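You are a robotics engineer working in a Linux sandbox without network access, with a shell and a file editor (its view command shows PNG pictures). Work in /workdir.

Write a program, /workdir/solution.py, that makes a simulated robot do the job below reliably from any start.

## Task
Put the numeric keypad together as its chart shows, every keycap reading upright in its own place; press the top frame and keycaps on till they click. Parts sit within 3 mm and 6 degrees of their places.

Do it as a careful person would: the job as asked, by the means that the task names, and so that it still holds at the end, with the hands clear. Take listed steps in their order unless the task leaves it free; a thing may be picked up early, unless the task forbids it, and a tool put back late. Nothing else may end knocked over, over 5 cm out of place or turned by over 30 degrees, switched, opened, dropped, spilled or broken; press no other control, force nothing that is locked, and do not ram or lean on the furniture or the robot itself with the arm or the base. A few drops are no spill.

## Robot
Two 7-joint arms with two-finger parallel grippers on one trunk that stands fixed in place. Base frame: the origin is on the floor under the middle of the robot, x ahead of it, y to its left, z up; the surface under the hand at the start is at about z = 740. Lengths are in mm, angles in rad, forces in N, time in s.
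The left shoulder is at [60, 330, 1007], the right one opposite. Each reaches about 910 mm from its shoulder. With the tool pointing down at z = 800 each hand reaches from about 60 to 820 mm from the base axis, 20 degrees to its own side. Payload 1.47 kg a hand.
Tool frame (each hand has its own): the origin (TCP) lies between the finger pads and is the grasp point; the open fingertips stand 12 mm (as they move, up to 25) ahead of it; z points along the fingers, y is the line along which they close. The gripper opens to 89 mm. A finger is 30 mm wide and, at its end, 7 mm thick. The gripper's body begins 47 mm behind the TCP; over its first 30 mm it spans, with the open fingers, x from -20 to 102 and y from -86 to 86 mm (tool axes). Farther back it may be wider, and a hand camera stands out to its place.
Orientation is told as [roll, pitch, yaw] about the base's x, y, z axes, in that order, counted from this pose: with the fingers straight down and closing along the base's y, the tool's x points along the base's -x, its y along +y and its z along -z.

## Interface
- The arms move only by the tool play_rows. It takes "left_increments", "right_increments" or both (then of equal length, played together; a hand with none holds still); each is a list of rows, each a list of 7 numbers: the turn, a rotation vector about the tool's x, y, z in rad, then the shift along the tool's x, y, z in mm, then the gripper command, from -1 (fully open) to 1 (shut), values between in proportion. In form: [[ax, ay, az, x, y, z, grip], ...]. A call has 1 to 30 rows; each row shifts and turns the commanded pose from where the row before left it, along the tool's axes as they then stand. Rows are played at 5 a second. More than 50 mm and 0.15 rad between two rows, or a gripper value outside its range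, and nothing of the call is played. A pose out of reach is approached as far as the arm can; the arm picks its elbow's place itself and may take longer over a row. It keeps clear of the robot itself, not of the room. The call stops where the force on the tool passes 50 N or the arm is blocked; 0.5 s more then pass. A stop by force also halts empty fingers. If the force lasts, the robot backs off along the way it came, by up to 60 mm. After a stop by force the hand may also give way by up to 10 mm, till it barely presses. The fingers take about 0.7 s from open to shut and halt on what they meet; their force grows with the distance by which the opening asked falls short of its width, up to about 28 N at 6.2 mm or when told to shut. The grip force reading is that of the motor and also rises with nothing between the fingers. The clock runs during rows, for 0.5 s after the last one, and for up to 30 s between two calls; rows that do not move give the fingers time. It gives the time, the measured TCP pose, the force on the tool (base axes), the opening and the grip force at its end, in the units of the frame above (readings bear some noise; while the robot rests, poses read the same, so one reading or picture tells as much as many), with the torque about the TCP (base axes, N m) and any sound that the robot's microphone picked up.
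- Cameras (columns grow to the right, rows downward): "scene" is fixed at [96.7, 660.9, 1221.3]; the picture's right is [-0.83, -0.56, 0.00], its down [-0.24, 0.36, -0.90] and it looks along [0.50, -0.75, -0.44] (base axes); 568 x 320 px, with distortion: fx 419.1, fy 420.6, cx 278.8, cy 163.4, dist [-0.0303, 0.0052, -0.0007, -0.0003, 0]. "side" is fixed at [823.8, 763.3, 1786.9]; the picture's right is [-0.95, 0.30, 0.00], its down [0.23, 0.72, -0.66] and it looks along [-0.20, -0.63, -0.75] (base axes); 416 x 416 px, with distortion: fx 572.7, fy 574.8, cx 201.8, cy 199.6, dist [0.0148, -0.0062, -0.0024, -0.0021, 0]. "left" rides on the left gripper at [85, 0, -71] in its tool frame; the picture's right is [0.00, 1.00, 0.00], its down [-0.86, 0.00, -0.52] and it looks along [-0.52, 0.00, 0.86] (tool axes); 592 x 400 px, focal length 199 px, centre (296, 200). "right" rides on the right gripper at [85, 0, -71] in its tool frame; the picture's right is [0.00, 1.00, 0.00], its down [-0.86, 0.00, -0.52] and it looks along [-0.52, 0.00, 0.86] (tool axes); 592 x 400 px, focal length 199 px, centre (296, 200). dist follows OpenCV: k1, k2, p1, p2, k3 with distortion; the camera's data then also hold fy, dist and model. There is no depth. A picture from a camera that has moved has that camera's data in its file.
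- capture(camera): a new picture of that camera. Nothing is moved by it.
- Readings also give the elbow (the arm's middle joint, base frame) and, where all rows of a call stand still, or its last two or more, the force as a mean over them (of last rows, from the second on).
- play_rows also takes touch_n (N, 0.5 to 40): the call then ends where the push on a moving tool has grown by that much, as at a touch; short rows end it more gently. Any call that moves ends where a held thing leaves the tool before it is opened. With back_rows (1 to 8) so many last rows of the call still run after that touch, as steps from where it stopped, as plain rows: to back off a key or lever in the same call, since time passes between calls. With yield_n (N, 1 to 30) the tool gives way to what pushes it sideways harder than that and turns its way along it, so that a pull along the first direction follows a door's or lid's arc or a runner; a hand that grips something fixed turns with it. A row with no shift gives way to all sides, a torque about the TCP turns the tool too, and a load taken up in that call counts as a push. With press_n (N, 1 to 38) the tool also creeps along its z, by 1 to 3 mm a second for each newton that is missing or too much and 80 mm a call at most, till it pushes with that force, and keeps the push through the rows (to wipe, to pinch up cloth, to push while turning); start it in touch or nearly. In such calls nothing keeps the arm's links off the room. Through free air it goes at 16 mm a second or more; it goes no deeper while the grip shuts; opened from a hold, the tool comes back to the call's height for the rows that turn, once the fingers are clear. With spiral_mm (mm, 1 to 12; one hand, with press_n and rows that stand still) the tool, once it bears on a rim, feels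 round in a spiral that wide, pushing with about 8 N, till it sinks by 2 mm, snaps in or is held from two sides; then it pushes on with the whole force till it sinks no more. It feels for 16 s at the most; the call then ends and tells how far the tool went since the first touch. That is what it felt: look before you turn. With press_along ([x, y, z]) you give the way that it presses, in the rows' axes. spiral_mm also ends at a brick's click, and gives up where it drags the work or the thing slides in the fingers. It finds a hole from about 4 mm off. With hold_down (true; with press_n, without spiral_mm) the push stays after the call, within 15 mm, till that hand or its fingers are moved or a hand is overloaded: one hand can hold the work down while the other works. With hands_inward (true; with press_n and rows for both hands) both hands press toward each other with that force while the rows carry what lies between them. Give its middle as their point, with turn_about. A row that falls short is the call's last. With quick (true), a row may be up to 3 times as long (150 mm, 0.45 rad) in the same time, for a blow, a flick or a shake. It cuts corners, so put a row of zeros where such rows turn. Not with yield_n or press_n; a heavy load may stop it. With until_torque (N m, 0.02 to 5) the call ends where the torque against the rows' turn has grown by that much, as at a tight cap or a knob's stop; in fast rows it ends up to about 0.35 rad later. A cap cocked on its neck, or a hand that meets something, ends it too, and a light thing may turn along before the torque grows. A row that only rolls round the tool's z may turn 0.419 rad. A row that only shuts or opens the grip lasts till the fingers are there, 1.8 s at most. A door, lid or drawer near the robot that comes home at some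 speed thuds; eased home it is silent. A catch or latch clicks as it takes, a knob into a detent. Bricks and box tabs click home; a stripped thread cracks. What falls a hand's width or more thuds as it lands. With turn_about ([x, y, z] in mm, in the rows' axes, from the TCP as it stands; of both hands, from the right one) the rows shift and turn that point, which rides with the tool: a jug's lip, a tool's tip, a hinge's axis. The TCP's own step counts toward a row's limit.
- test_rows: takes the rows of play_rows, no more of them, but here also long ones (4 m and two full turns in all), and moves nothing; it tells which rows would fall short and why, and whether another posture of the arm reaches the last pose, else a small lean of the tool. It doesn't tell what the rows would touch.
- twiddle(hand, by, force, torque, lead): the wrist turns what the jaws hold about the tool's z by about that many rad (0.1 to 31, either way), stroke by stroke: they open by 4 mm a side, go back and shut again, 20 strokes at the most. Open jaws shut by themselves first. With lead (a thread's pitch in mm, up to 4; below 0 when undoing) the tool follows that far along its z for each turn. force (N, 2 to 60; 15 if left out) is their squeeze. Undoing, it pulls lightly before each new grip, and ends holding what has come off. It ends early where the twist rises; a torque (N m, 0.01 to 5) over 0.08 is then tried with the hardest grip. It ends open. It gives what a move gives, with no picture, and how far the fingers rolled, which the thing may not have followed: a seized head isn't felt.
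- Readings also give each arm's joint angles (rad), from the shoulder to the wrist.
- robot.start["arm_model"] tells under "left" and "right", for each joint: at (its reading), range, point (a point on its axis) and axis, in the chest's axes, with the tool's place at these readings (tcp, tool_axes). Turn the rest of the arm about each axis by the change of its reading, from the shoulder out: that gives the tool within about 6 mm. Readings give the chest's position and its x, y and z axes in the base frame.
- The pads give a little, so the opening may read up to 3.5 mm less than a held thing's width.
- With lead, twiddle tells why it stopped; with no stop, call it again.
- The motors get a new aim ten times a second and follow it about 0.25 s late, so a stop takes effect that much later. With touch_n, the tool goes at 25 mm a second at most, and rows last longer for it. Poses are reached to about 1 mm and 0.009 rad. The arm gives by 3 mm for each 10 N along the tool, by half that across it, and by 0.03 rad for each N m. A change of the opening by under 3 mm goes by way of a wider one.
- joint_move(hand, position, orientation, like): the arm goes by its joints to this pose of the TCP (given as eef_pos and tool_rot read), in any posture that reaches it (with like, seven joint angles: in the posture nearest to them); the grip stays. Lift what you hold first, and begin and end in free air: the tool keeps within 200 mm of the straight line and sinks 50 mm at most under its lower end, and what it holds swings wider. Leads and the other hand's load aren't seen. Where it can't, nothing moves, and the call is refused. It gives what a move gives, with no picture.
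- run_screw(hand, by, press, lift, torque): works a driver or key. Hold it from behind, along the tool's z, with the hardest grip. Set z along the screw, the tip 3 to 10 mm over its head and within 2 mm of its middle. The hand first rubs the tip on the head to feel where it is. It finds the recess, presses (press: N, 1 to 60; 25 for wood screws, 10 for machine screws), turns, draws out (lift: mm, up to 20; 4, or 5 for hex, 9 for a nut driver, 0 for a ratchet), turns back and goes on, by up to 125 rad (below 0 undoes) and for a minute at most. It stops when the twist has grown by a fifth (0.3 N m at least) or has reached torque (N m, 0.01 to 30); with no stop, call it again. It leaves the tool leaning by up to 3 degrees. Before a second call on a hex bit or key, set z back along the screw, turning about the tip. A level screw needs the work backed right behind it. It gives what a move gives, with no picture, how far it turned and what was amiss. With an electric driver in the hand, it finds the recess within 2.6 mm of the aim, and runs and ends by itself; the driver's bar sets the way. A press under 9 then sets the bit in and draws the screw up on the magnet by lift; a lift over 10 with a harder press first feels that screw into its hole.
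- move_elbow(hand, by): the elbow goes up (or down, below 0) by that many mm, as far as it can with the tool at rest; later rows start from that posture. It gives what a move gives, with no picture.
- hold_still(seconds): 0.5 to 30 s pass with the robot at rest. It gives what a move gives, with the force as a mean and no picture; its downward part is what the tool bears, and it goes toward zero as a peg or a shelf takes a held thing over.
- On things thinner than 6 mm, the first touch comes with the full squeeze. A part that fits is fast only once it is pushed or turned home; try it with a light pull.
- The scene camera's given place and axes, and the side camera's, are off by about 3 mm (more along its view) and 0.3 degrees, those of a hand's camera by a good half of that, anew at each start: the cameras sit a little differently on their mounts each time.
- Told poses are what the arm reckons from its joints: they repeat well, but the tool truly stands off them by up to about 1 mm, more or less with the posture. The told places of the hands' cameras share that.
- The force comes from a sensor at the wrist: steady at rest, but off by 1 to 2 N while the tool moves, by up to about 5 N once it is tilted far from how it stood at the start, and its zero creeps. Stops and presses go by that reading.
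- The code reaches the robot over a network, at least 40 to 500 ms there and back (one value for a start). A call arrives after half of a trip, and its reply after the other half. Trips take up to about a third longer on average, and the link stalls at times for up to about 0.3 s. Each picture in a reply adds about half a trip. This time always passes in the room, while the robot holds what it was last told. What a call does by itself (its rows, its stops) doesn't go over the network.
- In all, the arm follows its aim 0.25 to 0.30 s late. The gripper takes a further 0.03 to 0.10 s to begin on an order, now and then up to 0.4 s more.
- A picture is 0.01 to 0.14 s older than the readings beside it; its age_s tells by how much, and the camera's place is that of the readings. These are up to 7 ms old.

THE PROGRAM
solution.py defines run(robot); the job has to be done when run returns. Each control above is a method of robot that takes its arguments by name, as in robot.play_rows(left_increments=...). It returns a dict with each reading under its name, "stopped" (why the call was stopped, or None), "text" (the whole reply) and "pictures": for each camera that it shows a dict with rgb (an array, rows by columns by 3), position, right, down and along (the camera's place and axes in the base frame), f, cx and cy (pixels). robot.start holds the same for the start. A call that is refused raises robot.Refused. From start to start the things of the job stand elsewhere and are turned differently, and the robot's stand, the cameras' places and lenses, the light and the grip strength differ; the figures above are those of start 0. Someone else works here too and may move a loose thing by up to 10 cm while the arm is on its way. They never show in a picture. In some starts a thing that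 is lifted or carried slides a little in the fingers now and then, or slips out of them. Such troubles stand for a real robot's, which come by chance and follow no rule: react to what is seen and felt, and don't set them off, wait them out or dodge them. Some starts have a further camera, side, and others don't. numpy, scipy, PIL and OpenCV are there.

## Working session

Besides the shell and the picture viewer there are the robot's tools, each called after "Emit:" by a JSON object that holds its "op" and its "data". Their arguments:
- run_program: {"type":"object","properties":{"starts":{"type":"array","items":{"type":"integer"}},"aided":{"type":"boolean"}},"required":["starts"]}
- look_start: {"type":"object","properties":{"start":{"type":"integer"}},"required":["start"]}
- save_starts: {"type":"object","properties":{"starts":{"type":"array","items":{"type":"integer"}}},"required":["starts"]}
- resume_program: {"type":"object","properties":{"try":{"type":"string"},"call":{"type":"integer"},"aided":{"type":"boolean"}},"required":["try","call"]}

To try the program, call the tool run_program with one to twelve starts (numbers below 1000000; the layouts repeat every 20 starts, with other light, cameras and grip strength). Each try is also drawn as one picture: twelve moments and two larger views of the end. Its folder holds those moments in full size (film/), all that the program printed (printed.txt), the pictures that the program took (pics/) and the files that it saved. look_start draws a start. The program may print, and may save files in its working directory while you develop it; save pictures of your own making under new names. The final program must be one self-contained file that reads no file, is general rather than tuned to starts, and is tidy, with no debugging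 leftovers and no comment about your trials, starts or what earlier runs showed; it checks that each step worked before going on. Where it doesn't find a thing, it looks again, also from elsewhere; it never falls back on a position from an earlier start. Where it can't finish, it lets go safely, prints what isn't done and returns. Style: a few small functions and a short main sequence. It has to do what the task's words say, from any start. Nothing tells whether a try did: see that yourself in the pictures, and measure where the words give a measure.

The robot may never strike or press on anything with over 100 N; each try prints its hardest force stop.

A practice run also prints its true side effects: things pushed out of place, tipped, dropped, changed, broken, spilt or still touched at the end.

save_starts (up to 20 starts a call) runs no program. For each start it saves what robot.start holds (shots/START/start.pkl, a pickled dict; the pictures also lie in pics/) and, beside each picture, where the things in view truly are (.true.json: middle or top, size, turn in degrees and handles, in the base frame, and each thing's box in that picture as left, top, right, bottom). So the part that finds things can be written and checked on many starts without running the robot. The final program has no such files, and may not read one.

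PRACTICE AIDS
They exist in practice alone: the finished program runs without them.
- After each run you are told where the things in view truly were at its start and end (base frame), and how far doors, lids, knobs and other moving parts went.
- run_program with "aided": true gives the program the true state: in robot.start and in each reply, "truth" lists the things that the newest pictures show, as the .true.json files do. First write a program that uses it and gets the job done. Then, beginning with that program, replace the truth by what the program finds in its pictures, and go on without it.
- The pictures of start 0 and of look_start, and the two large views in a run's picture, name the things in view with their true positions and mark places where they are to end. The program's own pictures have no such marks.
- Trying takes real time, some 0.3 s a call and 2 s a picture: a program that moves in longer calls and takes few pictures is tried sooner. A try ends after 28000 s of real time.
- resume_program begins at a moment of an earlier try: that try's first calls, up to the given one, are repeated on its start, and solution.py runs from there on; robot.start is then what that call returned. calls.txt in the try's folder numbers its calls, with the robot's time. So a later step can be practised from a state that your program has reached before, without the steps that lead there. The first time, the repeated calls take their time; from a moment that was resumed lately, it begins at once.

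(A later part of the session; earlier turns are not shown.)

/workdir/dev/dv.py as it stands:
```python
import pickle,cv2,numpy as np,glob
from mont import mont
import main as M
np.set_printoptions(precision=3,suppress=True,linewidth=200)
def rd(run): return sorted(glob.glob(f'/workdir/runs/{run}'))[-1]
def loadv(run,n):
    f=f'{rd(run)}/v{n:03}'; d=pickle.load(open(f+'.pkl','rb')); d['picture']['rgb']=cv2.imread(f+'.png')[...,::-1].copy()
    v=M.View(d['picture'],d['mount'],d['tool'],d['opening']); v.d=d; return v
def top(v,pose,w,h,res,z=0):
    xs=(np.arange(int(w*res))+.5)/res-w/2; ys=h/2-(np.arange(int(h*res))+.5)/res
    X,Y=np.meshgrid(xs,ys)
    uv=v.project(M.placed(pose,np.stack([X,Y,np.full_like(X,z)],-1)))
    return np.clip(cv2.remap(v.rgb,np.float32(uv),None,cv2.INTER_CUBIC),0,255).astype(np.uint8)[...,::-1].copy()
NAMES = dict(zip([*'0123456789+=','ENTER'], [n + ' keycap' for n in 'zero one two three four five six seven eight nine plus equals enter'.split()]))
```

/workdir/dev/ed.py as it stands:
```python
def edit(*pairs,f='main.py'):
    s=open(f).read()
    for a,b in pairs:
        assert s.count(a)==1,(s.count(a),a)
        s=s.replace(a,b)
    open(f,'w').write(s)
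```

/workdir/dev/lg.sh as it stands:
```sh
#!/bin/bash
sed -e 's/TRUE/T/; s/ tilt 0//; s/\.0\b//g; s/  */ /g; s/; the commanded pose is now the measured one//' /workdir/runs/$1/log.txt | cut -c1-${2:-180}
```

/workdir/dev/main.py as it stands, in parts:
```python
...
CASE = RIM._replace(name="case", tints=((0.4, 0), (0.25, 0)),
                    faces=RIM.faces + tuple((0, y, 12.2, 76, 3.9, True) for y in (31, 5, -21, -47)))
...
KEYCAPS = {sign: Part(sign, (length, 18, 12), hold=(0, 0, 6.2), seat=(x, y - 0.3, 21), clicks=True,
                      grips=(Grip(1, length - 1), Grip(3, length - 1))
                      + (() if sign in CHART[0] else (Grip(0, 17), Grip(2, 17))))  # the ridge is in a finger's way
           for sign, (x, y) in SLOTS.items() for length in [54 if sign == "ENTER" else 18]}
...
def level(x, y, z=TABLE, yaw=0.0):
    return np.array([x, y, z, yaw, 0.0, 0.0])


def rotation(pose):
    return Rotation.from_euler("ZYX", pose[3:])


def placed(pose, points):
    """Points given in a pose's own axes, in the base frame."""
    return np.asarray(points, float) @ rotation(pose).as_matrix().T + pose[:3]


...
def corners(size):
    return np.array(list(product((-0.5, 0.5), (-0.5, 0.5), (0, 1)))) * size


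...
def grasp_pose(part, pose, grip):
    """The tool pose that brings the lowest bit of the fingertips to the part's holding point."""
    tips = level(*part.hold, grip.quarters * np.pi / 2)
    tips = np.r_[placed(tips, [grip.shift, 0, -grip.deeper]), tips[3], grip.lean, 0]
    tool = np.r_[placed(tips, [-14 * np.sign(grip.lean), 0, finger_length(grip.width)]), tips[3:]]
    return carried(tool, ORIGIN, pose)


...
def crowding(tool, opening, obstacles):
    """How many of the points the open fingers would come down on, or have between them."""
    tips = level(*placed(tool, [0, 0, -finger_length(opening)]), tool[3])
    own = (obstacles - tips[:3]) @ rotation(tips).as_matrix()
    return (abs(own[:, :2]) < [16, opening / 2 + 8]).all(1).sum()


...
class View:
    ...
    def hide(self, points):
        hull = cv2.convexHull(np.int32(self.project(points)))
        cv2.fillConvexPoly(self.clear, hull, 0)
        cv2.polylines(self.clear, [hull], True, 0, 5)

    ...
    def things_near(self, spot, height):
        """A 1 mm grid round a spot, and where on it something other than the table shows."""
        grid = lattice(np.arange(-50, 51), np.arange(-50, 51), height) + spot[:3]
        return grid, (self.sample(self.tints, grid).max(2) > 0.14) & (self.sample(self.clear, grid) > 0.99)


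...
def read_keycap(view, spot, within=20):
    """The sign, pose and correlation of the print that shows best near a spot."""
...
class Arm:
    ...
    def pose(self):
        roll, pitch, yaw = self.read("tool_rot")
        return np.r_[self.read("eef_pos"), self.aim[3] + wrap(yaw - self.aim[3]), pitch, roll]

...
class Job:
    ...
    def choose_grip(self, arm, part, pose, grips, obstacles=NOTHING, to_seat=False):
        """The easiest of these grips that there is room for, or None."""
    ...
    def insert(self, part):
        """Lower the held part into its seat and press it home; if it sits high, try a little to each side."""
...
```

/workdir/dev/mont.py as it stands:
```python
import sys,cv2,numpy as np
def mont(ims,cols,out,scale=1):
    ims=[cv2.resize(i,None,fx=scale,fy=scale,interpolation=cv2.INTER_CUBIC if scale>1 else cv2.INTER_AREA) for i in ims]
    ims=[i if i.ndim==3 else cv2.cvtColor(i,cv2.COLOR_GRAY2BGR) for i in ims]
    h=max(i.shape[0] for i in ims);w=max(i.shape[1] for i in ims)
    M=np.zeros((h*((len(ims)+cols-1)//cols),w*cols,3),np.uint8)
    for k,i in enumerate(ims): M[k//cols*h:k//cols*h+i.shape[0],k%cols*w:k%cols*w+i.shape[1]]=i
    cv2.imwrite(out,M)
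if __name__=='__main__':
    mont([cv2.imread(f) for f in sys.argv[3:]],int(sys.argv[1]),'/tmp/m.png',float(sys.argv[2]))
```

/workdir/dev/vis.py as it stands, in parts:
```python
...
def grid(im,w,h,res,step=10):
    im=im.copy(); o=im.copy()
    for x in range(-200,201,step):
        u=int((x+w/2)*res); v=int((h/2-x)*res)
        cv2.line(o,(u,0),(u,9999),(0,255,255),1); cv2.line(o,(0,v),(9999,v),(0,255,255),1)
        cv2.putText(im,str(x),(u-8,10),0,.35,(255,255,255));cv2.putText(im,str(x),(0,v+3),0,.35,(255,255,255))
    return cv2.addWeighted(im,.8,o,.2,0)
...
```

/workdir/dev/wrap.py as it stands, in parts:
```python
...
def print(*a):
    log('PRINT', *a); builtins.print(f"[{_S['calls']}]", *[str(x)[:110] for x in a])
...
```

```bash
cd /workdir/dev; cat > /tmp/t.py <<'EOF'
import sys; sys.path.insert(0,'/workdir/dev')
from dv import *
ims=[]
for n in (66,90):
    v=loadv('025_start206',n)
    s,p,c=M.read_keycap(v,np.array([621.,-75,740]))
    part=M.KEYCAPS[s]
    ims.append(top(v,M.level(*p[:2]),101,101,4,6))
    v.hide(M.placed(p,M.corners(part.size)))
    g,t=v.things_near(p,6)
    ims.append(cv2.resize(np.uint8(t.T[::-1]*255),None,fx=4,fy=4,interpolation=0))
    print([ (gr.quarters, M.crowding(M.grasp_pose(part,p,gr),gr.width+10,g[t])) for gr in part.grips])
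mont(ims,4,'/tmp/m.png',.8)
EOF
python3 /tmp/t.py; sed -n 476,483p ../runs/025_start206/calls.txt | cut -c1-250
```

```text
[(1, np.int64(10)), (3, np.int64(10))]
[(1, np.int64(0)), (3, np.int64(0))]
476 712.1 s capture
477 713.6 s play_rows
478 717.1 s play_rows
479 719.0 s play_rows
480 720.3 s play_rows
481 722.1 s play_rows
482 723.6 s play_rows
483 724.9 s play_rows
```

View /tmp/m.png

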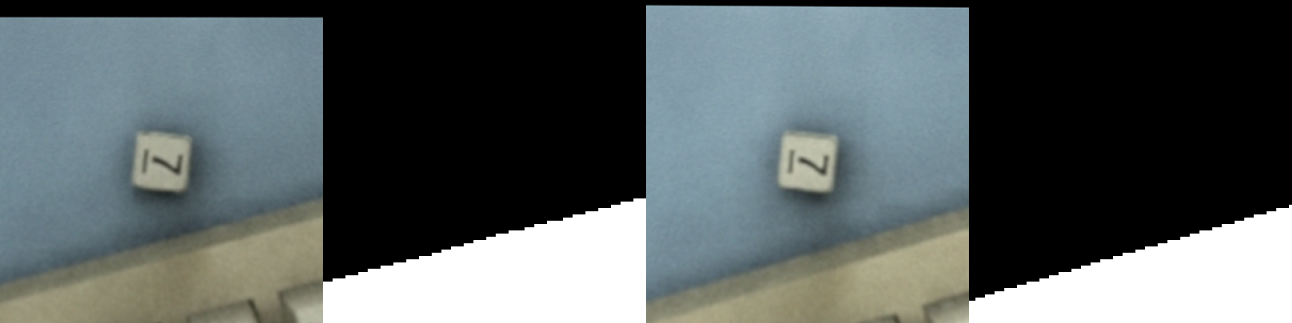

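```bash
cd /workdir/dev; cp main.py main_v6.py; cat > /tmp/e3.py <<'EOF'
import sys; sys.path.insert(0,'/workdir/dev')
from ed import edit
edit(
('''def finger_length(opening):''','''def covered(points, pose, size, margin=0):
    """Which of the points, seen from above, lie on a box or within a margin round it."""
    own = (points - pose[:3]) @ rotation(pose).as_matrix()
    return (abs(own[..., :2]) < np.array(size[:2]) / 2 + margin).all(-1)


def finger_length(opening):'''),
('''    own = (obstacles - tips[:3]) @ rotation(tips).as_matrix()
    return (abs(own[:, :2]) < [16, opening / 2 + 8]).all(1).sum()
''','''    return covered(obstacles, tips, (30, opening + 14), 1).sum()
'''),
('''        beside = (abs((grid - pose[:3]) @ rotation(pose).as_matrix()) > np.array(part.size) / 2 + 2).any(2)
        obstacles = grid[things & beside]
''','''        obstacles = grid[things & ~covered(grid, pose, part.size, 2)]
'''),
('''        grip = self.choose_grip(arm, part, pose, part.grips, grid[things], True) if arm is self.right else None
''','''        shunned = grid[things | covered(grid, self.case, CASE.size, 5)]
        grip = self.choose_grip(arm, part, pose, part.grips, shunned, to_seat=True) if arm is self.right else None
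'''),
('''for shift in (0, 1.3, -1.3):''','''for shift in (0, 1.3, -1.3, 2.5, -2.5):'''),
)
EOF
python3 /tmp/e3.py; sed -i 's/def covered(points, pose, size, margin=0):/def covered(points, pose, size, margin):/' main.py; awk 'length>120' main.py; python3 -c "import main"; cat main.py wrap.py > ../solution.py
```

```text
(no output)
```

Emit:
{"op": "run_program", "data": {"starts": [210,211,212,213,214,215,216,217,218,219]}}

```text
start 210: the program ran to its end; ended at 726 s after 490 calls; force stops 0; side effects: none; picture: runs/026_start210/film.png
truly, at the start (base frame, mm): keypad case middle [566.0, -191.0, 749.0], turned -90.0 degrees; switch board middle [509.0, -326.0, 746.0], turned 90.0 degrees; top frame middle [583.0, -516.0, 750.0], turned -142.0 degrees; seven keycap middle [587.0, 162.0, 746.0], turned -61.0 degrees; eight keycap middle [402.0, -206.0, 746.0], turned 97.0 degrees; nine keycap middle [631.0, -109.0, 746.0], turned 49.0 degrees; four keycap middle [589.0, -44.0, 746.0], turned 146.0 degrees; five keycap middle [556.0, 45.0, 746.0], turned 145.0 degrees; six keycap middle [729.0, -279.0, 746.0], turned -162.0 degrees; one keycap middle [581.0, 99.0, 746.0], turned -21.0 degrees; two keycap middle [693.0, -75.0, 746.0], turned 109.0 degrees; three keycap middle [345.0, 50.0, 746.0], turned -123.0 degrees; zero keycap middle [421.0, -114.0, 746.0], turned -82.0 degrees; plus keycap middle [460.0, -88.0, 746.0], turned 132.0 degrees; equals keycap middle [716.0, 8.0, 746.0], turned 132.0 degrees; enter keycap middle [738.0, 124.0, 746.0], turned -162.0 degrees
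truly, at the end (base frame, mm): keypad case middle [565.0, -191.0, 749.0], turned -89.0 degrees; switch board middle [560.0, -191.0, 758.0], turned -89.0 degrees; top frame middle [565.0, -191.0, 765.0], turned -89.0 degrees; seven keycap middle [608.0, -165.0, 767.0], turned -89.0 degrees; eight keycap middle [608.0, -191.0, 767.0], turned -89.0 degrees; nine keycap middle [608.0, -217.0, 767.0], turned -89.0 degrees; four keycap middle [582.0, -165.0, 767.0], turned -89.0 degrees; five keycap middle [582.0, -191.0, 767.0], turned -88.0 degrees; six keycap middle [582.0, -217.0, 767.0], turned -89.0 degrees; one keycap middle [556.0, -165.0, 767.0], turned -89.0 degrees; two keycap middle [556.0, -191.0, 767.0], turned -89.0 degrees; three keycap middle [556.0, -217.0, 767.0], turned -89.0 degrees; zero keycap middle [530.0, -166.0, 767.0], turned -89.0 degrees; plus keycap middle [530.0, -192.0, 767.0], turned -89.0 degrees; equals keycap middle [530.0, -218.0, 767.0], turned -89.0 degrees; enter keycap middle [504.0, -192.0, 767.0], turned -89.0 degrees
[490] the keypad is together

start 211: the program ran to its end; ended at 689 s after 491 calls; force stops 0; side effects: none; picture: runs/026_start211/film.png
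truly, at the start (base frame, mm): keypad case middle [572.0, -210.0, 749.0], turned -90.0 degrees; switch board middle [595.0, -376.0, 746.0], turned -116.0 degrees; top frame middle [534.0, -537.0, 750.0], turned -100.0 degrees; seven keycap middle [693.0, 84.0, 746.0], turned -27.0 degrees; eight keycap middle [688.0, -61.0, 746.0], turned 38.0 degrees; nine keycap middle [480.0, 28.0, 746.0], turned -113.0 degrees; four keycap middle [685.0, -197.0, 746.0], turned 90.0 degrees; five keycap middle [604.0, -25.0, 746.0], turned 22.0 degrees; six keycap middle [425.0, -175.0, 746.0], turned -89.0 degrees; one keycap middle [824.0, 118.0, 746.0], turned -148.0 degrees; two keycap middle [333.0, -157.0, 746.0], turned 38.0 degrees; three keycap middle [482.0, 137.0, 746.0], turned 130.0 degrees; zero keycap middle [560.0, 55.0, 746.0], turned -135.0 degrees; plus keycap middle [582.0, 189.0, 746.0], turned 103.0 degrees; equals keycap middle [707.0, -132.0, 746.0], turned 64.0 degrees; enter keycap middle [544.0, -91.0, 746.0], turned 12.0 degrees
truly, at the end (base frame, mm): keypad case middle [572.0, -212.0, 749.0], turned -90.0 degrees; switch board middle [567.0, -212.0, 758.0], turned -90.0 degrees; top frame middle [572.0, -212.0, 765.0], turned -90.0 degrees; seven keycap middle [615.0, -186.0, 767.0], turned -89.0 degrees; eight keycap middle [615.0, -212.0, 767.0], turned -90.0 degrees; nine keycap middle [615.0, -238.0, 767.0], turned -89.0 degrees; four keycap middle [589.0, -186.0, 767.0], turned -90.0 degrees; five keycap middle [589.0, -212.0, 767.0], turned -90.0 degrees; six keycap middle [589.0, -238.0, 767.0], turned -89.0 degrees; one keycap middle [563.0, -186.0, 767.0], turned -90.0 degrees; two keycap middle [563.0, -212.0, 767.0], turned -90.0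 degrees; three keycap middle [563.0, -238.0, 767.0], turned -90.0 degrees; zero keycap middle [537.0, -186.0, 767.0], turned -89.0 degrees; plus keycap middle [537.0, -212.0, 767.0], turned -90.0 degrees; equals keycap middle [537.0, -238.0, 767.0], turned -90.0 degrees; enter keycap middle [511.0, -212.0, 767.0], turned -90.0 degrees
[491] the keypad is together

start 212: the program ran to its end; ended at 824 s after 511 calls; force stops 0; side effects: none; picture: runs/026_start212/film.png
truly, at the start (base frame, mm): keypad case middle [582.0, -174.0, 749.0], turned -91.0 degrees; switch board middle [518.0, -310.0, 746.0], turned -90.0 degrees; top frame middle [660.0, -492.0, 750.0], turned 127.0 degrees; seven keycap middle [656.0, -55.0, 746.0], turned -42.0 degrees; eight keycap middle [661.0, 47.0, 746.0], turned 44.0 degrees; nine keycap middle [410.0, -82.0, 746.0], turned -61.0 degrees; four keycap middle [588.0, 13.0, 746.0], turned 99.0 degrees; five keycap middle [520.0, -66.0, 746.0], turned -56.0 degrees; six keycap middle [378.0, 120.0, 746.0], turned -31.0 degrees; one keycap middle [596.0, -71.0, 746.0], turned 165.0 degrees; two keycap middle [716.0, -141.0, 746.0], turned -56.0 degrees; three keycap middle [699.0, -27.0, 746.0], turned -108.0 degrees; zero keycap middle [758.0, 99.0, 746.0], turned -52.0 degrees; plus keycap middle [464.0, 17.0, 746.0], turned 58.0 degrees; equals keycap middle [682.0, -338.0, 746.0], turned -146.0 degrees; enter keycap middle [635.0, 133.0, 746.0], turned -71.0 degrees
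truly, at the end (base frame, mm): keypad case middle [523.0, -149.0, 749.0], turned -89.0 degrees; switch board middle [519.0, -149.0, 758.0], turned -89.0 degrees; top frame middle [523.0, -149.0, 765.0], turned -89.0 degrees; seven keycap middle [567.0, -123.0, 767.0], turned -89.0 degrees; eight keycap middle [567.0, -149.0, 767.0], turned -89.0 degrees; nine keycap middle [567.0, -175.0, 767.0], turned -90.0 degrees; four keycap middle [541.0, -123.0, 767.0], turned -90.0 degrees; five keycap middle [541.0, -149.0, 767.0], turned -89.0 degrees; six keycap middle [541.0, -175.0, 767.0], turned -89.0 degrees; one keycap middle [515.0, -124.0, 767.0], turned -89.0 degrees; two keycap middle [515.0, -150.0, 767.0], turned -89.0 degrees; three keycap middle [515.0, -176.0, 767.0], turned -89.0 degrees; zero keycap middle [489.0, -124.0, 767.0], turned -89.0 degrees; plus keycap middle [489.0, -150.0, 767.0], turned -89.0 degrees; equals keycap middle [489.0, -176.0, 767.0], turned -89.0 degrees; enter keycap middle [463.0, -150.0, 767.0], turned -89.0 degrees
[30] setback: the views of the case disagree
[511] the keypad is together

start 213: the program ran to its end; ended at 1296 s after 800 calls; force stops 0; side effects: none; picture: runs/026_start213/film.png
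truly, at the start (base frame, mm): keypad case middle [572.0, -160.0, 749.0], turned -90.0 degrees; switch board middle [588.0, -303.0, 746.0], turned 88.0 degrees; top frame middle [402.0, -464.0, 750.0], turned 1.0 degrees; seven keycap middle [740.0, 188.0, 746.0], turned 24.0 degrees; eight keycap middle [728.0, -239.0, 746.0], turned -5.0 degrees; nine keycap middle [577.0, 143.0, 746.0], turned -9.0 degrees; four keycap middle [554.0, -23.0, 746.0], turned 155.0 degrees; five keycap middle [449.0, -46.0, 746.0], turned -40.0 degrees; six keycap middle [700.0, -164.0, 746.0], turned 21.0 degrees; one keycap middle [636.0, -56.0, 746.0], turned 7.0 degrees; two keycap middle [588.0, 29.0, 746.0], turned -69.0 degrees; three keycap middle [708.0, 44.0, 746.0], turned 36.0 degrees; zero keycap middle [635.0, 134.0, 746.0], turned 47.0 degrees; plus keycap middle [635.0, 0.0, 746.0], turned 84.0 degrees; equals keycap middle [514.0, 230.0, 746.0], turned 14.0 degrees; enter keycap middle [543.0, 51.0, 746.0], turned 99.0 degrees
truly, at the end (base frame, mm): keypad case middle [571.0, -161.0, 749.0], turned -90.0 degrees; switch board middle [568.0, -161.0, 758.0], turned -90.0 degrees; top frame middle [571.0, -161.0, 765.0], turned -90.0 degrees; seven keycap middle [616.0, -135.0, 767.0], turned -90.0 degrees; eight keycap middle [616.0, -161.0, 767.0], turned -90.0 degrees; nine keycap middle [616.0, -187.0, 767.0], turned -91.0 degrees; four keycap middle [590.0, -135.0, 767.0], turned -90.0 degrees; five keycap middle [590.0, -161.0, 767.0], turned -90.0 degrees; six keycap middle [590.0, -187.0, 767.0], turned -90.0 degrees; one keycap middle [564.0, -135.0, 767.0], turned -90.0 degrees; two keycap middle [564.0, -161.0, 767.0], turned -90.0 degrees; three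 keycap middle [564.0, -187.0, 767.0], turned -90.0 degrees; zero keycap middle [538.0, -135.0, 767.0], turned -90.0 degrees; plus keycap middle [538.0, -161.0, 767.0], turned -90.0 degrees; equals keycap middle [538.0, -187.0, 767.0], turned -90.0 degrees; enter keycap middle [512.0, -161.0, 767.0], turned -90.0 degrees
[91] setback: the top frame has slid in the fingers
[197] setback: stopped in row 4 (right hand): the held thing left the tool; the commanded pose is now the measured one
[350] setback: 2 sits badly in the fingers
[800] the keypad is together

start 214: the program ran to its end; ended at 617 s after 455 calls; force stops 0; side effects: none; picture: runs/026_start214/film.png
truly, at the start (base frame, mm): keypad case middle [399.0, -261.0, 749.0], turned 79.0 degrees; switch board middle [565.0, -413.0, 746.0], turned -71.0 degrees; top frame middle [561.0, -640.0, 750.0], turned -45.0 degrees; seven keycap middle [526.0, 53.0, 746.0], turned 134.0 degrees; eight keycap middle [675.0, -123.0, 746.0], turned 108.0 degrees; nine keycap middle [681.0, -362.0, 746.0], turned 129.0 degrees; four keycap middle [405.0, -159.0, 746.0], turned 174.0 degrees; five keycap middle [465.0, 108.0, 746.0], turned -52.0 degrees; six keycap middle [625.0, -145.0, 746.0], turned 52.0 degrees; one keycap middle [540.0, -95.0, 746.0], turned 52.0 degrees; two keycap middle [672.0, -258.0, 746.0], turned 90.0 degrees; three keycap middle [492.0, -70.0, 746.0], turned -46.0 degrees; zero keycap middle [714.0, 95.0, 746.0], turned -69.0 degrees; plus keycap middle [694.0, -64.0, 746.0], turned 179.0 degrees; equals keycap middle [555.0, -182.0, 746.0], turned -160.0 degrees; enter keycap middle [568.0, -284.0, 746.0], turned 57.0 degrees
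truly, at the end (base frame, mm): keypad case middle [399.0, -259.0, 749.0], turned 79.0 degrees; switch board middle [402.0, -260.0, 758.0], turned 79.0 degrees; top frame middle [399.0, -259.0, 765.0], turned 79.0 degrees; seven keycap middle [350.0, -277.0, 767.0], turned 79.0 degrees; eight keycap middle [355.0, -251.0, 767.0], turned 80.0 degrees; nine keycap middle [360.0, -226.0, 767.0], turned 79.0 degrees; four keycap middle [376.0, -282.0, 767.0], turned 79.0 degrees; five keycap middle [381.0, -256.0, 767.0], turned 80.0 degrees; six keycap middle [385.0, -231.0, 767.0], turned 80.0 degrees; one keycap middle [401.0, -287.0, 767.0], turned 80.0 degrees; two keycap middle [406.0, -261.0, 767.0], turned 79.0 degrees; three keycap middle [411.0, -236.0, 767.0], turned 79.0 degrees; zero keycap middle [427.0, -292.0, 767.0], turned 79.0 degrees; plus keycap middle [432.0, -266.0, 767.0], turned 79.0 degrees; equals keycap middle [436.0, -241.0, 767.0], turned 79.0 degrees; enter keycap middle [457.0, -271.0, 767.0], turned 80.0 degrees
[455] the keypad is together

start 215: the program ran to its end; ended at 803 s after 586 calls; force stops 0; side effects: none; picture: runs/026_start215/film.png
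truly, at the start (base frame, mm): keypad case middle [587.0, -119.0, 749.0], turned -89.0 degrees; switch board middle [544.0, -282.0, 746.0], turned -63.0 degrees; top frame middle [423.0, -509.0, 750.0], turned -32.0 degrees; seven keycap middle [715.0, -203.0, 746.0], turned 177.0 degrees; eight keycap middle [519.0, -33.0, 746.0], turned 165.0 degrees; nine keycap middle [559.0, 4.0, 746.0], turned 122.0 degrees; four keycap middle [641.0, 60.0, 746.0], turned -19.0 degrees; five keycap middle [441.0, 6.0, 746.0], turned -105.0 degrees; six keycap middle [420.0, -110.0, 746.0], turned 113.0 degrees; one keycap middle [754.0, 79.0, 746.0], turned 24.0 degrees; two keycap middle [495.0, 170.0, 746.0], turned 80.0 degrees; three keycap middle [697.0, -98.0, 746.0], turned -16.0 degrees; zero keycap middle [448.0, 58.0, 746.0], turned 116.0 degrees; plus keycap middle [674.0, 13.0, 746.0], turned 170.0 degrees; equals keycap middle [696.0, -243.0, 746.0], turned 3.0 degrees; enter keycap middle [708.0, 135.0, 746.0], turned -180.0 degrees
truly, at the end (base frame, mm): keypad case middle [587.0, -118.0, 749.0], turned -89.0 degrees; switch board middle [584.0, -119.0, 758.0], turned -89.0 degrees; top frame middle [587.0, -118.0, 765.0], turned -89.0 degrees; seven keycap middle [631.0, -92.0, 767.0], turned -88.0 degrees; eight keycap middle [632.0, -118.0, 767.0], turned -89.0 degrees; nine keycap middle [632.0, -144.0, 767.0], turned -89.0 degrees; four keycap middle [605.0, -92.0, 767.0], turned -89.0 degrees; five keycap middle [606.0, -118.0, 767.0], turned -89.0 degrees; six keycap middle [606.0, -144.0, 767.0], turned -88.0 degrees; one keycap middle [579.0, -93.0, 767.0], turned -88.0 degrees; two keycap middle [580.0, -119.0, 767.0], turned -89.0 degrees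; three keycap middle [580.0, -145.0, 767.0], turned -89.0 degrees; zero keycap middle [553.0, -94.0, 767.0], turned -89.0 degrees; plus keycap middle [554.0, -120.0, 767.0], turned -88.0 degrees; equals keycap middle [554.0, -146.0, 767.0], turned -89.0 degrees; enter keycap middle [528.0, -120.0, 767.0], turned -88.0 degrees
[190] setback: the fingers met something beside 3
[229] setback: 8 sits badly in the fingers
[372] setback: stopped in row 4 (right hand): the held thing left the tool; the commanded pose is now the measured one
[586] the keypad is together

start 216: the program ran to its end; ended at 945 s after 652 calls; force stops 0; side effects: none; picture: runs/026_start216/film.png
truly, at the start (base frame, mm): keypad case middle [632.0, -228.0, 749.0], turned 71.0 degrees; switch board middle [688.0, -420.0, 746.0], turned -19.0 degrees; top frame middle [495.0, -489.0, 750.0], turned 59.0 degrees; seven keycap middle [536.0, 225.0, 746.0], turned 38.0 degrees; eight keycap middle [432.0, -42.0, 746.0], turned 46.0 degrees; nine keycap middle [616.0, 164.0, 746.0], turned 85.0 degrees; four keycap middle [768.0, 154.0, 746.0], turned -168.0 degrees; five keycap middle [535.0, 61.0, 746.0], turned 143.0 degrees; six keycap middle [519.0, -70.0, 746.0], turned -165.0 degrees; one keycap middle [614.0, 28.0, 746.0], turned -116.0 degrees; two keycap middle [675.0, -93.0, 746.0], turned -132.0 degrees; three keycap middle [451.0, 4.0, 746.0], turned -140.0 degrees; zero keycap middle [564.0, -57.0, 746.0], turned -121.0 degrees; plus keycap middle [433.0, -214.0, 746.0], turned 2.0 degrees; equals keycap middle [337.0, 43.0, 746.0], turned 95.0 degrees; enter keycap middle [397.0, 58.0, 746.0], turned 80.0 degrees
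truly, at the end (base frame, mm): keypad case middle [628.0, -228.0, 749.0], turned 72.0 degrees; switch board middle [631.0, -229.0, 758.0], turned 72.0 degrees; top frame middle [628.0, -228.0, 765.0], turned 72.0 degrees; seven keycap middle [577.0, -239.0, 767.0], turned 72.0 degrees; eight keycap middle [585.0, -214.0, 767.0], turned 72.0 degrees; nine keycap middle [593.0, -190.0, 767.0], turned 73.0 degrees; four keycap middle [602.0, -247.0, 767.0], turned 72.0 degrees; five keycap middle [610.0, -222.0, 767.0], turned 72.0 degrees; six keycap middle [618.0, -198.0, 767.0], turned 72.0 degrees; one keycap middle [627.0, -255.0, 767.0], turned 72.0 degrees; two keycap middle [635.0, -230.0, 767.0], turned 73.0 degrees; three keycap middle [643.0, -206.0, 767.0], turned 72.0 degrees; zero keycap middle [651.0, -263.0, 767.0], turned 72.0 degrees; plus keycap middle [659.0, -238.0, 767.0], turned 72.0 degrees; equals keycap middle [667.0, -214.0, 767.0], turned 72.0 degrees; enter keycap middle [684.0, -246.0, 767.0], turned 72.0 degrees
[170] setback: stopped in row 9 (right hand): the held thing left the tool; the commanded pose is now the measured one
[301] setback: stopped in row 7 (right hand): the held thing left the tool; the commanded pose is now the measured one
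[652] the keypad is together

start 217: the program ran to its end; ended at 882 s after 562 calls; force stops 0; side effects: none; picture: runs/026_start217/film.png
truly, at the start (base frame, mm): keypad case middle [638.0, -37.0, 749.0], turned -66.0 degrees; switch board middle [600.0, -231.0, 746.0], turned -60.0 degrees; top frame middle [685.0, -443.0, 750.0], turned 176.0 degrees; seven keycap middle [590.0, 246.0, 746.0], turned -10.0 degrees; eight keycap middle [660.0, 252.0, 746.0], turned -97.0 degrees; nine keycap middle [396.0, -10.0, 746.0], turned 129.0 degrees; four keycap middle [444.0, -97.0, 746.0], turned 23.0 degrees; five keycap middle [594.0, 156.0, 746.0], turned -136.0 degrees; six keycap middle [357.0, 96.0, 746.0], turned 178.0 degrees; one keycap middle [658.0, 91.0, 746.0], turned -114.0 degrees; two keycap middle [480.0, 218.0, 746.0], turned 116.0 degrees; three keycap middle [421.0, 34.0, 746.0], turned -111.0 degrees; zero keycap middle [702.0, 183.0, 746.0], turned 142.0 degrees; plus keycap middle [501.0, 88.0, 746.0], turned 17.0 degrees; equals keycap middle [506.0, 174.0, 746.0], turned -121.0 degrees; enter keycap middle [419.0, 188.0, 746.0], turned 14.0 degrees
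truly, at the end (base frame, mm): keypad case middle [567.0, -16.0, 749.0], turned -64.0 degrees; switch board middle [563.0, -18.0, 758.0], turned -64.0 degrees; top frame middle [567.0, -16.0, 765.0], turned -64.0 degrees; seven keycap middle [596.0, 26.0, 767.0], turned -64.0 degrees; eight keycap middle [607.0, 2.0, 767.0], turned -65.0 degrees; nine keycap middle [618.0, -21.0, 767.0], turned -65.0 degrees; four keycap middle [572.0, 15.0, 767.0], turned -65.0 degrees; five keycap middle [583.0, -9.0, 767.0], turned -65.0 degrees; six keycap middle [595.0, -32.0, 767.0], turned -65.0 degrees; one keycap middle [549.0, 3.0, 767.0], turned -64.0 degrees; two keycap middle [560.0, -20.0, 767.0], turned -65.0 degrees; three keycap middle [571.0, -44.0, 767.0], turned -64.0 degrees; zero keycap middle [525.0, -8.0, 767.0], turned -64.0 degrees; plus keycap middle [536.0, -31.0, 767.0], turned -65.0 degrees; equals keycap middle [548.0, -55.0, 767.0], turned -64.0 degrees; enter keycap middle [513.0, -43.0, 767.0], turned -65.0 degrees
[29] setback: the views of the case disagree
[562] the keypad is together

start 218: the program ran to its end; ended at 705 s after 477 calls; force stops 0; side effects: none; picture: runs/026_start218/film.png
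truly, at the start (base frame, mm): keypad case middle [463.0, -329.0, 749.0], turned 11.0 degrees; switch board middle [647.0, -394.0, 746.0], turned 124.0 degrees; top frame middle [498.0, -601.0, 750.0], turned -55.0 degrees; seven keycap middle [367.0, -47.0, 746.0], turned -173.0 degrees; eight keycap middle [621.0, 100.0, 746.0], turned 38.0 degrees; nine keycap middle [634.0, 142.0, 746.0], turned -13.0 degrees; four keycap middle [631.0, 52.0, 746.0], turned -79.0 degrees; five keycap middle [478.0, 41.0, 746.0], turned 135.0 degrees; six keycap middle [578.0, -262.0, 746.0], turned 35.0 degrees; one keycap middle [567.0, -105.0, 746.0], turned -83.0 degrees; two keycap middle [635.0, -28.0, 746.0], turned -59.0 degrees; three keycap middle [669.0, -126.0, 746.0], turned 142.0 degrees; zero keycap middle [437.0, 137.0, 746.0], turned 4.0 degrees; plus keycap middle [609.0, -136.0, 746.0], turned -41.0 degrees; equals keycap middle [782.0, 49.0, 746.0], turned 123.0 degrees; enter keycap middle [664.0, -209.0, 746.0], turned -144.0 degrees
truly, at the end (base frame, mm): keypad case middle [461.0, -330.0, 749.0], turned 12.0 degrees; switch board middle [462.0, -333.0, 758.0], turned 12.0 degrees; top frame middle [461.0, -330.0, 765.0], turned 12.0 degrees; seven keycap middle [426.0, -292.0, 767.0], turned 13.0 degrees; eight keycap middle [451.0, -286.0, 767.0], turned 12.0 degrees; nine keycap middle [477.0, -281.0, 767.0], turned 13.0 degrees; four keycap middle [432.0, -317.0, 767.0], turned 12.0 degrees; five keycap middle [457.0, -312.0, 767.0], turned 12.0 degrees; six keycap middle [482.0, -306.0, 767.0], turned 12.0 degrees; one keycap middle [437.0, -343.0, 767.0], turned 12.0 degrees; two keycap middle [462.0, -337.0, 767.0], turned 12.0 degrees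; three keycap middle [488.0, -332.0, 767.0], turned 12.0 degrees; zero keycap middle [443.0, -368.0, 767.0], turned 12.0 degrees; plus keycap middle [468.0, -363.0, 767.0], turned 12.0 degrees; equals keycap middle [493.0, -357.0, 767.0], turned 12.0 degrees; enter keycap middle [473.0, -388.0, 767.0], turned 12.0 degrees
[477] the keypad is together

start 219: the program ran to its end; ended at 779 s after 518 calls; force stops 0; side effects: none; picture: runs/026_start219/film.png
truly, at the start (base frame, mm): keypad case middle [584.0, -157.0, 749.0], turned 11.0 degrees; switch board middle [680.0, -377.0, 746.0], turned 101.0 degrees; top frame middle [463.0, -528.0, 750.0], turned -27.0 degrees; seven keycap middle [790.0, 158.0, 746.0], turned -28.0 degrees; eight keycap middle [600.0, 177.0, 746.0], turned 178.0 degrees; nine keycap middle [529.0, 193.0, 746.0], turned -83.0 degrees; four keycap middle [732.0, -114.0, 746.0], turned -50.0 degrees; five keycap middle [471.0, -90.0, 746.0], turned -95.0 degrees; six keycap middle [589.0, 93.0, 746.0], turned -122.0 degrees; one keycap middle [372.0, -49.0, 746.0], turned 38.0 degrees; two keycap middle [637.0, 154.0, 746.0], turned 157.0 degrees; three keycap middle [553.0, -319.0, 746.0], turned 14.0 degrees; zero keycap middle [730.0, 109.0, 746.0], turned 68.0 degrees; plus keycap middle [447.0, -222.0, 746.0], turned -100.0 degrees; equals keycap middle [676.0, -158.0, 746.0], turned 179.0 degrees; enter keycap middle [680.0, 33.0, 746.0], turned 137.0 degrees
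truly, at the end (base frame, mm): keypad case middle [582.0, -157.0, 749.0], turned 11.0 degrees; switch board middle [582.0, -162.0, 758.0], turned 11.0 degrees; top frame middle [582.0, -157.0, 765.0], turned 11.0 degrees; seven keycap middle [547.0, -120.0, 767.0], turned 12.0 degrees; eight keycap middle [573.0, -115.0, 767.0], turned 12.0 degrees; nine keycap middle [598.0, -110.0, 767.0], turned 11.0 degrees; four keycap middle [552.0, -145.0, 767.0], turned 12.0 degrees; five keycap middle [578.0, -140.0, 767.0], turned 11.0 degrees; six keycap middle [603.0, -135.0, 767.0], turned 11.0 degrees; one keycap middle [557.0, -171.0, 767.0], turned 11.0 degrees; two keycap middle [583.0, -166.0, 767.0], turned 12.0 degrees; three keycap middle [608.0, -161.0, 767.0], turned 11.0 degrees; zero keycap middle [563.0, -196.0, 767.0], turned 11.0 degrees; plus keycap middle [588.0, -191.0, 767.0], turned 11.0 degrees; equals keycap middle [614.0, -186.0, 767.0], turned 11.0 degrees; enter keycap middle [593.0, -217.0, 767.0], turned 11.0 degrees
[518] the keypad is together
```

```bash
cd /workdir/dev; for s in 212 217; do ./lg.sh 026_start$s 170 | head -12; echo; done; ./lg.sh 026_start215 190 | awk -F'[][ ]' '$2>=180 && $2<=240' | grep -v "snap\|inplace"; ./lg.sh 026_start215 190 | grep " 3 (\|right 3 "
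```

```text
[17 23s] survey 1 19
[30 49s] locate 5 case 2 (584.1,-171.7,740|-91.5,0,0) -> (585.1,-156.7,741.5|90,-0.7,1) 0.09 
[30 49s] locate 6 case 2 (584.1,-171.7,740|-91.5,0,0) -> (572.4,-150.6,728.5|-91.5,1.8,-6.5) 0.32 
[30 49s] locate 7 case 2 (584.1,-171.7,740|-91.5,0,0) -> (586.9,-161.9,738.4|89.6,-1.1,0.1) 0.13 
[30 49s] mount [ 12.36 -21.84 -7.88] [153.16 51.61 31.5 ] (581.2,-156.4,740|90.9,0,0) 64.62
[30 49s] PRINT setback: the views of the case disagree
[47 75s] survey 2 20
[58 99s] locate 12 case 2 (526.2,-145.3,740|-90.6,0,0) -> (523,-147.6,740.9|-90.4,0.2,0.2) 0.98 
[58 99s] locate 13 case 2 (526.2,-145.3,740|-90.6,0,0) -> (526.8,-146.5,741.2|-90.4,0.1,0.4) 0.96 
[58 99s] locate 14 case 2 (526.2,-145.3,740|-90.6,0,0) -> (525.4,-149.7,740.9|-90.4,-0.1,0.3) 0.96 
[58 99s] mount [0.7 0.88 1.77] [ 1.3 -0.12 -0.06] (525.1,-147.9,740|-90.4,0,0) 0.29
[61 108s] locate 15 switch board 2 (520.4,-306.8,740|-90.4,0,0) -> (519.7,-309.3,740.3|-90.5,-0.1,0.3) 0.97 

[17 22s] survey 1 16
[29 45s] locate 5 case 2 (638.7,-34.6,740|-65.8,0,0) -> (628.7,-18.4,743|-65.3,1.3,-1.9) 0.02 
[29 45s] locate 6 case 2 (638.7,-34.6,740|-65.8,0,0) -> (625.1,-15.3,732.8|-64.8,-0.1,-6.4) 0.03 
[29 45s] locate 7 case 2 (638.7,-34.6,740|-65.8,0,0) -> (639.6,-23,742.2|115,-0.2,1.7) 0.01 
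[29 45s] mount [-4.16 11.94 3.33] [-80.49 -57.52 -35.88] (631.9,-18.7,740|-65.1,0,0) 64.82
[29 45s] PRINT setback: the views of the case disagree
[46 72s] survey 2 20
[58 98s] locate 12 case 2 (570.8,-10.7,740|-64.9,0,0) -> (567.4,-10.9,743.1|-64.9,0.1,0.2) 0.95 
[58 98s] locate 13 case 2 (570.8,-10.7,740|-64.9,0,0) -> (571.8,-12.9,743|-64.9,-0.3,-0.1) 0.98 
[58 98s] locate 14 case 2 (570.8,-10.7,740|-64.9,0,0) -> (567.8,-15.3,743.1|-64.8,0.2,-0.3) 0.88 
[58 98s] mount [-0.67 0.64 3.88] [-1.22 3.49 2.07] (569.1,-13,740|-64.9,0,0) 0.08
[61 108s] locate 15 switch board 2 (601.3,-227.2,740|-59.8,0,0) -> (598.8,-229.7,740.4|-59.9,-0.1,0.1) 0.96 

[185 260s] read 30 [698.79 -97.98 740. ] -> 3 (696.6,-98.2,740|-16.7,0,0) 0.971 
[190 268s] PRINT setback: the fingers met something beside 3
[196 274s] read 31 [ 526.33 -119.74 761. ] -> + (530.1,-119.2,761|43.1,0,0) 0.764 
[215 297s] survey 3 17
[218 300s] read 37 [518.98 -31.85 740. ] -> 8 (518.9,-32.3,740|165.1,0,0) 0.959 
[226 315s] picked right 8 [ 3 17 0 0 0] tool (518.9,-32.3,811.1|75.1,0,0) op 17.1 28.2 
[229 320s] held 38 8 (-1.5,-2,-31.1|90,0,0) 0.94 op 16.4 case (586.9,-118.9,740|-89.5,0,0)
[229 320s] PRINT setback: 8 sits badly in the fingers
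[236 330s] set_down right (632,-276,740|-129.6,0,0) [ 0.16 0.53 -0.07 1.79 0.05 0.83 0.74]
[185 260s] read 30 [698.79 -97.98 740. ] -> 3 (696.6,-98.2,740|-16.7,0,0) 0.971 
[448 605s] read 70 [698.4 -99.03 740. ] -> 3 (696.5,-98.3,740|-16.3,0,0) 0.966 
[455 617s] picked right 3 [ 3 17 0 0 0] tool (696.5,-98.3,811.1|-106.3,0,0) op 16.7 27.8 
[458 620s] held 71 3 (0.7,-0.7,-31.1|90,0,0) 0.95 op 16.7 case (586.2,-118.3,740|-88.8,0,0)
```

```bash
cd /workdir/dev; ./lg.sh 026_start213 150 | awk -F'[][ ]' '$2>=185' | grep -v "snap\|inplace\|held .* op\|insert\|elbow\|press_n"| cut -c1-130; python3 st.py 026 | cut -c1-160 | tail -30
```

```text
[189 304s] read 31 [ 703.72 -164.07 740. ] -> 6 (701,-163.9,740|23.5,0,0) 0.961 
[196 319s] picked right 6 [ 3 17 0 0 0] tool (701,-163.9,811.1|-66.5,0,0) op 17 22.8 
[197 320s] call right {} (685.9,-167.5,810.4|-81.6,0,0.2) F [ 0.2 -0.1 0.4] [0.01 0.03] op 0 18.2 stopped in row 4 (right hand): t
[197 320s] PRINT setback: stopped in row 4 (right hand): the held thing left the tool
[203 328s] read 32 [ 616.78 -186.51 761. ] -> + (617.3,-184.4,761|136.1,0,0) 0.763 
[203 328s] read 32 [ 564.78 -186.54 761. ] -> + (567.9,-184.3,761|134,0,0) 0.762 
[222 357s] survey 4 19
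[225 362s] read 38 [ 760. -378. 740.] -> 4 (768.3,-382.4,740|145.5,0,0) 0.698 
[225 362s] oblong 38 (759.2,-376.2,740|-126.9,0,0) (14, 19.400001525878906)
[232 377s] picked right a fallen keycap [ 1. 14. 0. 0. 0.] tool (759.2,-376.2,811.1|-36.9,0,0) op 11.8 23.2 
[239 390s] set_down right (690,-460,740|123.3,0,0) [-0.16 0.76 -0.06 1.4 0.04 0.99 -0.81]
[242 394s] read 39 [638.69 -56.07 740. ] -> 1 (637.5,-56.4,740|6.2,0,0) 0.962 
[249 407s] picked right 1 [ 2 17 0 0 0] tool (637.5,-56.4,811.1|-173.8,0,0) op 17 22.9 
[266 430s] read 42 [448.16 -45.29 740. ] -> 5 (449.8,-46.4,740|-38.6,0,0) 0.966 
[274 446s] picked right 5 [ 3 17 0 0 0] tool (449.8,-46.4,811.1|-128.6,0,0) op 17 22.8 
[291 469s] read 45 [554.83 -22.18 740. ] -> 4 (555.8,-22.9,740|155.3,0,0) 0.945 
[298 482s] picked right 4 [ 0 17 0 0 0] tool (555.8,-22.9,811.1|155.3,0,0) op 17 23.8 
[315 506s] read 48 [637.65 1.07 740. ] -> + (636.3,0.1,740|84.4,0,0) 0.991 
[322 520s] picked right + [ 2 17 0 0 0] tool (636.3,0.1,811.1|-95.6,0,0) op 17 22.8 
[333 538s] call right {} (536.3,-160.6,792.1|90.5,0.1,0.2) F [-0.1 0.1 0.1] [-0.02 -0.01] op 20 0.1 None {'heard': 'pop'}
[340 547s] read 51 [589.81 30.03 740. ] -> 2 (588.9,29.1,740|-70.3,0,0) 0.978 
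[347 562s] picked right 2 [ 3 17 0 0 0] tool (588.9,29.1,811.1|-160.3,0,0) op 17.8 23 
[350 566s] PRINT setback: 2 sits badly in the fingers
[358 579s] set_down right (562,-320,740|-133.9,0,0) [ 0.3 0.34 -0.29 2.1 0.15 0.72 0.68]
[362 583s] read 53 [ 511.57 -161.41 761. ] -> + (515.8,-161.6,761|136,0,0) 0.772 
[382 615s] survey 5 14
[385 622s] read 59 [ 693.06 -465.31 740. ] -> 8 (696.7,-469,740|-53.5,0,0) 0.722 
[385 622s] oblong 59 (692.2,-461.2,740|123.7,0,0) (14.976905822753906, 19.137157440185547)
[392 636s] picked right a fallen keycap [ 1. 14.98 0. 0. 0. ] tool (692.2,-461.2,811.1|-146.3,0,0) op 11.8 22.6 
[399 649s] set_down right (580,-454,740|121.6,0,0) [ 0.28 0.47 -0.55 1.96 0.34 0.8 -1.02]
[402 652s] read 60 [ 561.1 -324.04 740. ] -> 2 (563.1,-321.7,740|-134.8,0,0) 0.977 
[409 665s] picked right 2 [ 3 17 0 0 0] tool (563.1,-321.7,811.1|135.2,0,0) op 17 23 
[427 689s] read 63 [542.27 50.59 740. ] -> ENTER (545,51.3,740|99.3,0,0) 0.971 
[434 704s] picked right ENTER [ 0 17 0 0 0] tool (545,51.3,811.1|99.3,0,0) op 17 23.1 
[452 732s] read 66 [575.9 142.5 740. ] -> 9 (578.3,143.2,740|-8,0,0) 0.960 
[459 744s] picked right 9 [ 3 17 0 0 0] tool (578.3,143.2,811.1|-98,0,0) op 17 23.3 
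[479 775s] read 69 [710.73 46.26 740. ] -> 3 (708.6,43.6,740|35.9,0,0) 0.977 
[486 789s] picked left 3 [ 0. 18. 0. 0. 0.] tool (708.6,43.6,811.1|35.9,0,0) op 16.6 23.3 
[493 800s] set_down left (438,-12,740|92.9,0,0) [ 0.94 0.35 -0.21 2.07 0.12 0.73 -0.87]
[496 804s] read 70 [635. 133. 740.] -> 0 (635.8,133.1,740|46.9,0,0) 0.972 
[503 818s] picked left 0 [ 1. 18. 0. 0. 0.] tool (635.8,133.1,811.1|136.9,0,0) op 16.6 22.8 
[510 829s] set_down left (446,136,740|18.3,0,0) [ 0.87 0.14 -0.41 2.37 0.1 0.64 -0.85]
[513 832s] read 71 [742.22 187.31 740. ] -> 7 (741.1,187.6,740|22.9,0,0) 0.974 
[520 847s] picked left 7 [ 0. 18. 0. 0. 0.] tool (741.1,187.6,811.1|22.9,0,0) op 16.6 22.4 
[527 859s] set_down left (322,-8,740|82.8,0,0) [ 0.99 0.12 -0.07 2.39 0.01 0.64 -0.79]
[530 863s] read 72 [511.1 231.25 740. ] -> = (515.2,229.3,740|13.6,0,0) 0.990 
[537 876s] picked left = [ 1. 18. 0. 0. 0.] tool (515.2,229.3,811.1|103.6,0,0) op 16.6 23.4 
[544 888s] set_down left (370,-114,740|-10.1,0,0) [ 1.07 0.43 -0.12 1.94 0.07 0.78 -0.84]
[549 896s] read 73 [ 580. -454. 740.] -> 8 (585,-463,740|-55.9,0,0) 0.719 
[549 896s] oblong 73 (581,-454.7,740|123.7,0,0) (15.531606674194336, 19.137157440185547)
[558 914s] picked right a fallen keycap [ 0. 19.14 -20. 3.5 -0.35] tool (589.5,-467.5,810.9|123.7,-20.1,0) op 17.8 22.7 
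[565 928s] set_down right (474,-412,740|123.8,0,0) [ 0.78 0.14 -0.94 2.44 0.19 0.63 0.66]
[568 933s] read 74 [438. -12. 740.] -> 3 (439.4,-12.3,740|93.1,0,0) 0.968 
[575 946s] picked right 3 [ 0 17 0 0 0] tool (439.4,-12.3,811.1|93.1,0,0) op 17 23 
[593 972s] read 77 [446. 136. 740.] -> 0 (446.9,137.2,740|18.9,0,0) 0.967 
[600 985s] picked right 0 [ 3 17 0 0 0] tool (446.9,137.2,811.1|-71.1,0,0) op 17 22.7 
[617 1009s] read 80 [322. -8. 740.] -> 7 (323.3,-9.6,740|81.4,0,0) 0.972 
[625 1026s] picked right 7 [ 3 17 0 0 0] tool (323.3,-9.6,811.1|-8.6,0,0) op 17 22.9 
[644 1054s] read 83 [ 370. -114. 740.] -> = (371.1,-112.6,740|-10.1,0,0) 0.984 
[651 1068s] picked right = [ 3 17 0 0 0] tool (371.1,-112.6,811.1|-100.1,0,0) op 17 22.6 
[668 1091s] read 86 [ 474. -412. 740.] -> 6 (477.2,-414.5,740|-53.8,0,0) 0.967 
[675 1104s] picked right 6 [ 3 17 0 0 0] tool (477.2,-414.5,811.1|-143.8,0,0) op 17 23.1 
[698 1137s] pushed 8 
[706 1150s] pushed 1 
[714 1164s] pushed 5 
[722 1176s] pushed 4 
[730 1188s] pushed + 
[738 1200s] pushed 2 
[746 1212s] pushed ENTER 
[754 1225s] pushed 9 
[762 1237s] pushed 3 
[770 1249s] pushed 0 
[778 1262s] pushed 7 
[786 1274s] pushed = 
[794 1287s] pushed 6 
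[800 1296s] PRINT the keypad is together
[800 1296s] real 1360.305243730545 cpu 68.612418804 pics 89 tucks 12 camoff [ -0.39 36.55 104.35]
start210 [45 77s] edges 9 case (565.6,-191.2,739.9|-89.7,0,0) off [ 0.06 0.01 -0.1 ] [-0. 0. 0.01] 0.61
start211 [425 595s] edges 55 keypad (579.2,-210.3,754.9|-90,-0,0) off [ 0.11 3.06 -0.1 ] [-3.75 -0.01 0. ] 0.37
start212 [30 49s] locate 5 case 2 (584.1,-171.7,740|-91.5,0,0) -> (585.1,-156.7,741.5|90,-0.7,1) 0.09 
start212 [30 49s] locate 6 case 2 (584.1,-171.7,740|-91.5,0,0) -> (572.4,-150.6,728.5|-91.5,1.8,-6.5) 0.32 
start212 [30 49s] locate 7 case 2 (584.1,-171.7,740|-91.5,0,0) -> (586.9,-161.9,738.4|89.6,-1.1,0.1) 0.13 
start212 [30 49s] mount [ 12.36 -21.84 -7.88] [153.16 51.61 31.5 ] (581.2,-156.4,740|90.9,0,0) 64.62
start212 [77 135s] insert switch board h=4.5 op 66.1 seat (521.1,-147.9,752|-90.2,0,0) 
start213 [50 87s] edges 10 switch board (566.1,-159.7,780.7|-89.7,-0.3,1.1) off [-2.98 0.15 1.31] [ 0.06 -0.24 0.89] 0.51
start213 [54 93s] insert switch board h=7.2 op 65.9 seat (569.2,-160.1,752|-90,0,0) 
start213 [57 97s] insert switch board h=7.6 op 65.9 seat (569.2,-160.1,752|-90,0,0) 
start213 [60 101s] insert switch board h=6.4 op 65.9 seat (569.2,-160.1,752|-90,0,0) 
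start213 [63 105s] insert switch board h=7.1 op 65.9 seat (569.2,-160.1,752|-90,0,0) 
start213 [91 154s] edges 14 top frame (571.7,-165.4,775.6|-84.4,-4.3,-11.6) off [-1.6 -4.56 -4.49] [ 5.7 -3.93 -11.47] 0.26
start213 [333 538s] call right {} (536.3,-160.6,792.1|90.5,0.1,0.2) F [-0.1 0.1 0.1] [-0.02 -0.01] op 20 0.1 None {'heard': 'pop'}
start216 [146 214s] insert 2 h=3.3 op 17.3 seat (639.8,-232.2,761|71.3,0,0) 
start216 [636 923s] edges 89 keypad (625.3,-227.6,755.4|72.1,-0,0) off [-0.06 -0. 0.4 ] [-0.01 -0. 0. ] 0.28
start217 [29 45s] locate 5 case 2 (638.7,-34.6,740|-65.8,0,0) -> (628.7,-18.4,743|-65.3,1.3,-1.9) 0.02 
start217 [29 45s] locate 6 case 2 (638.7,-34.6,740|-65.8,0,0) -> (625.1,-15.3,732.8|-64.8,-0.1,-6.4) 0.03 
start217 [29 45s] locate 7 case 2 (638.7,-34.6,740|-65.8,0,0) -> (639.6,-23,742.2|115,-0.2,1.7) 0.01 
start217 [29 45s] mount [-4.16 11.94 3.33] [-80.49 -57.52 -35.88] (631.9,-18.7,740|-65.1,0,0) 64.82
start218 [348 510s] edges 49 keypad (461.2,-324.1,755|11.9,0,-0) off [0.02 0.04 0.01] [ 0.04 0. -0.01] 0.36
{('touch_n', '4', 'snap'): 7, ('press_n', '11', 'snap'): 128, ('press_n', '18', 'snap'): 3, ('elbow', 'start210'): 3, ('cpu', 'start210'): 42, ('touch_n', '2', 
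h [-0.4   0.5   1.3   2.15  7.6 ] read [0.651  0.9207 0.965  0.9813]
```

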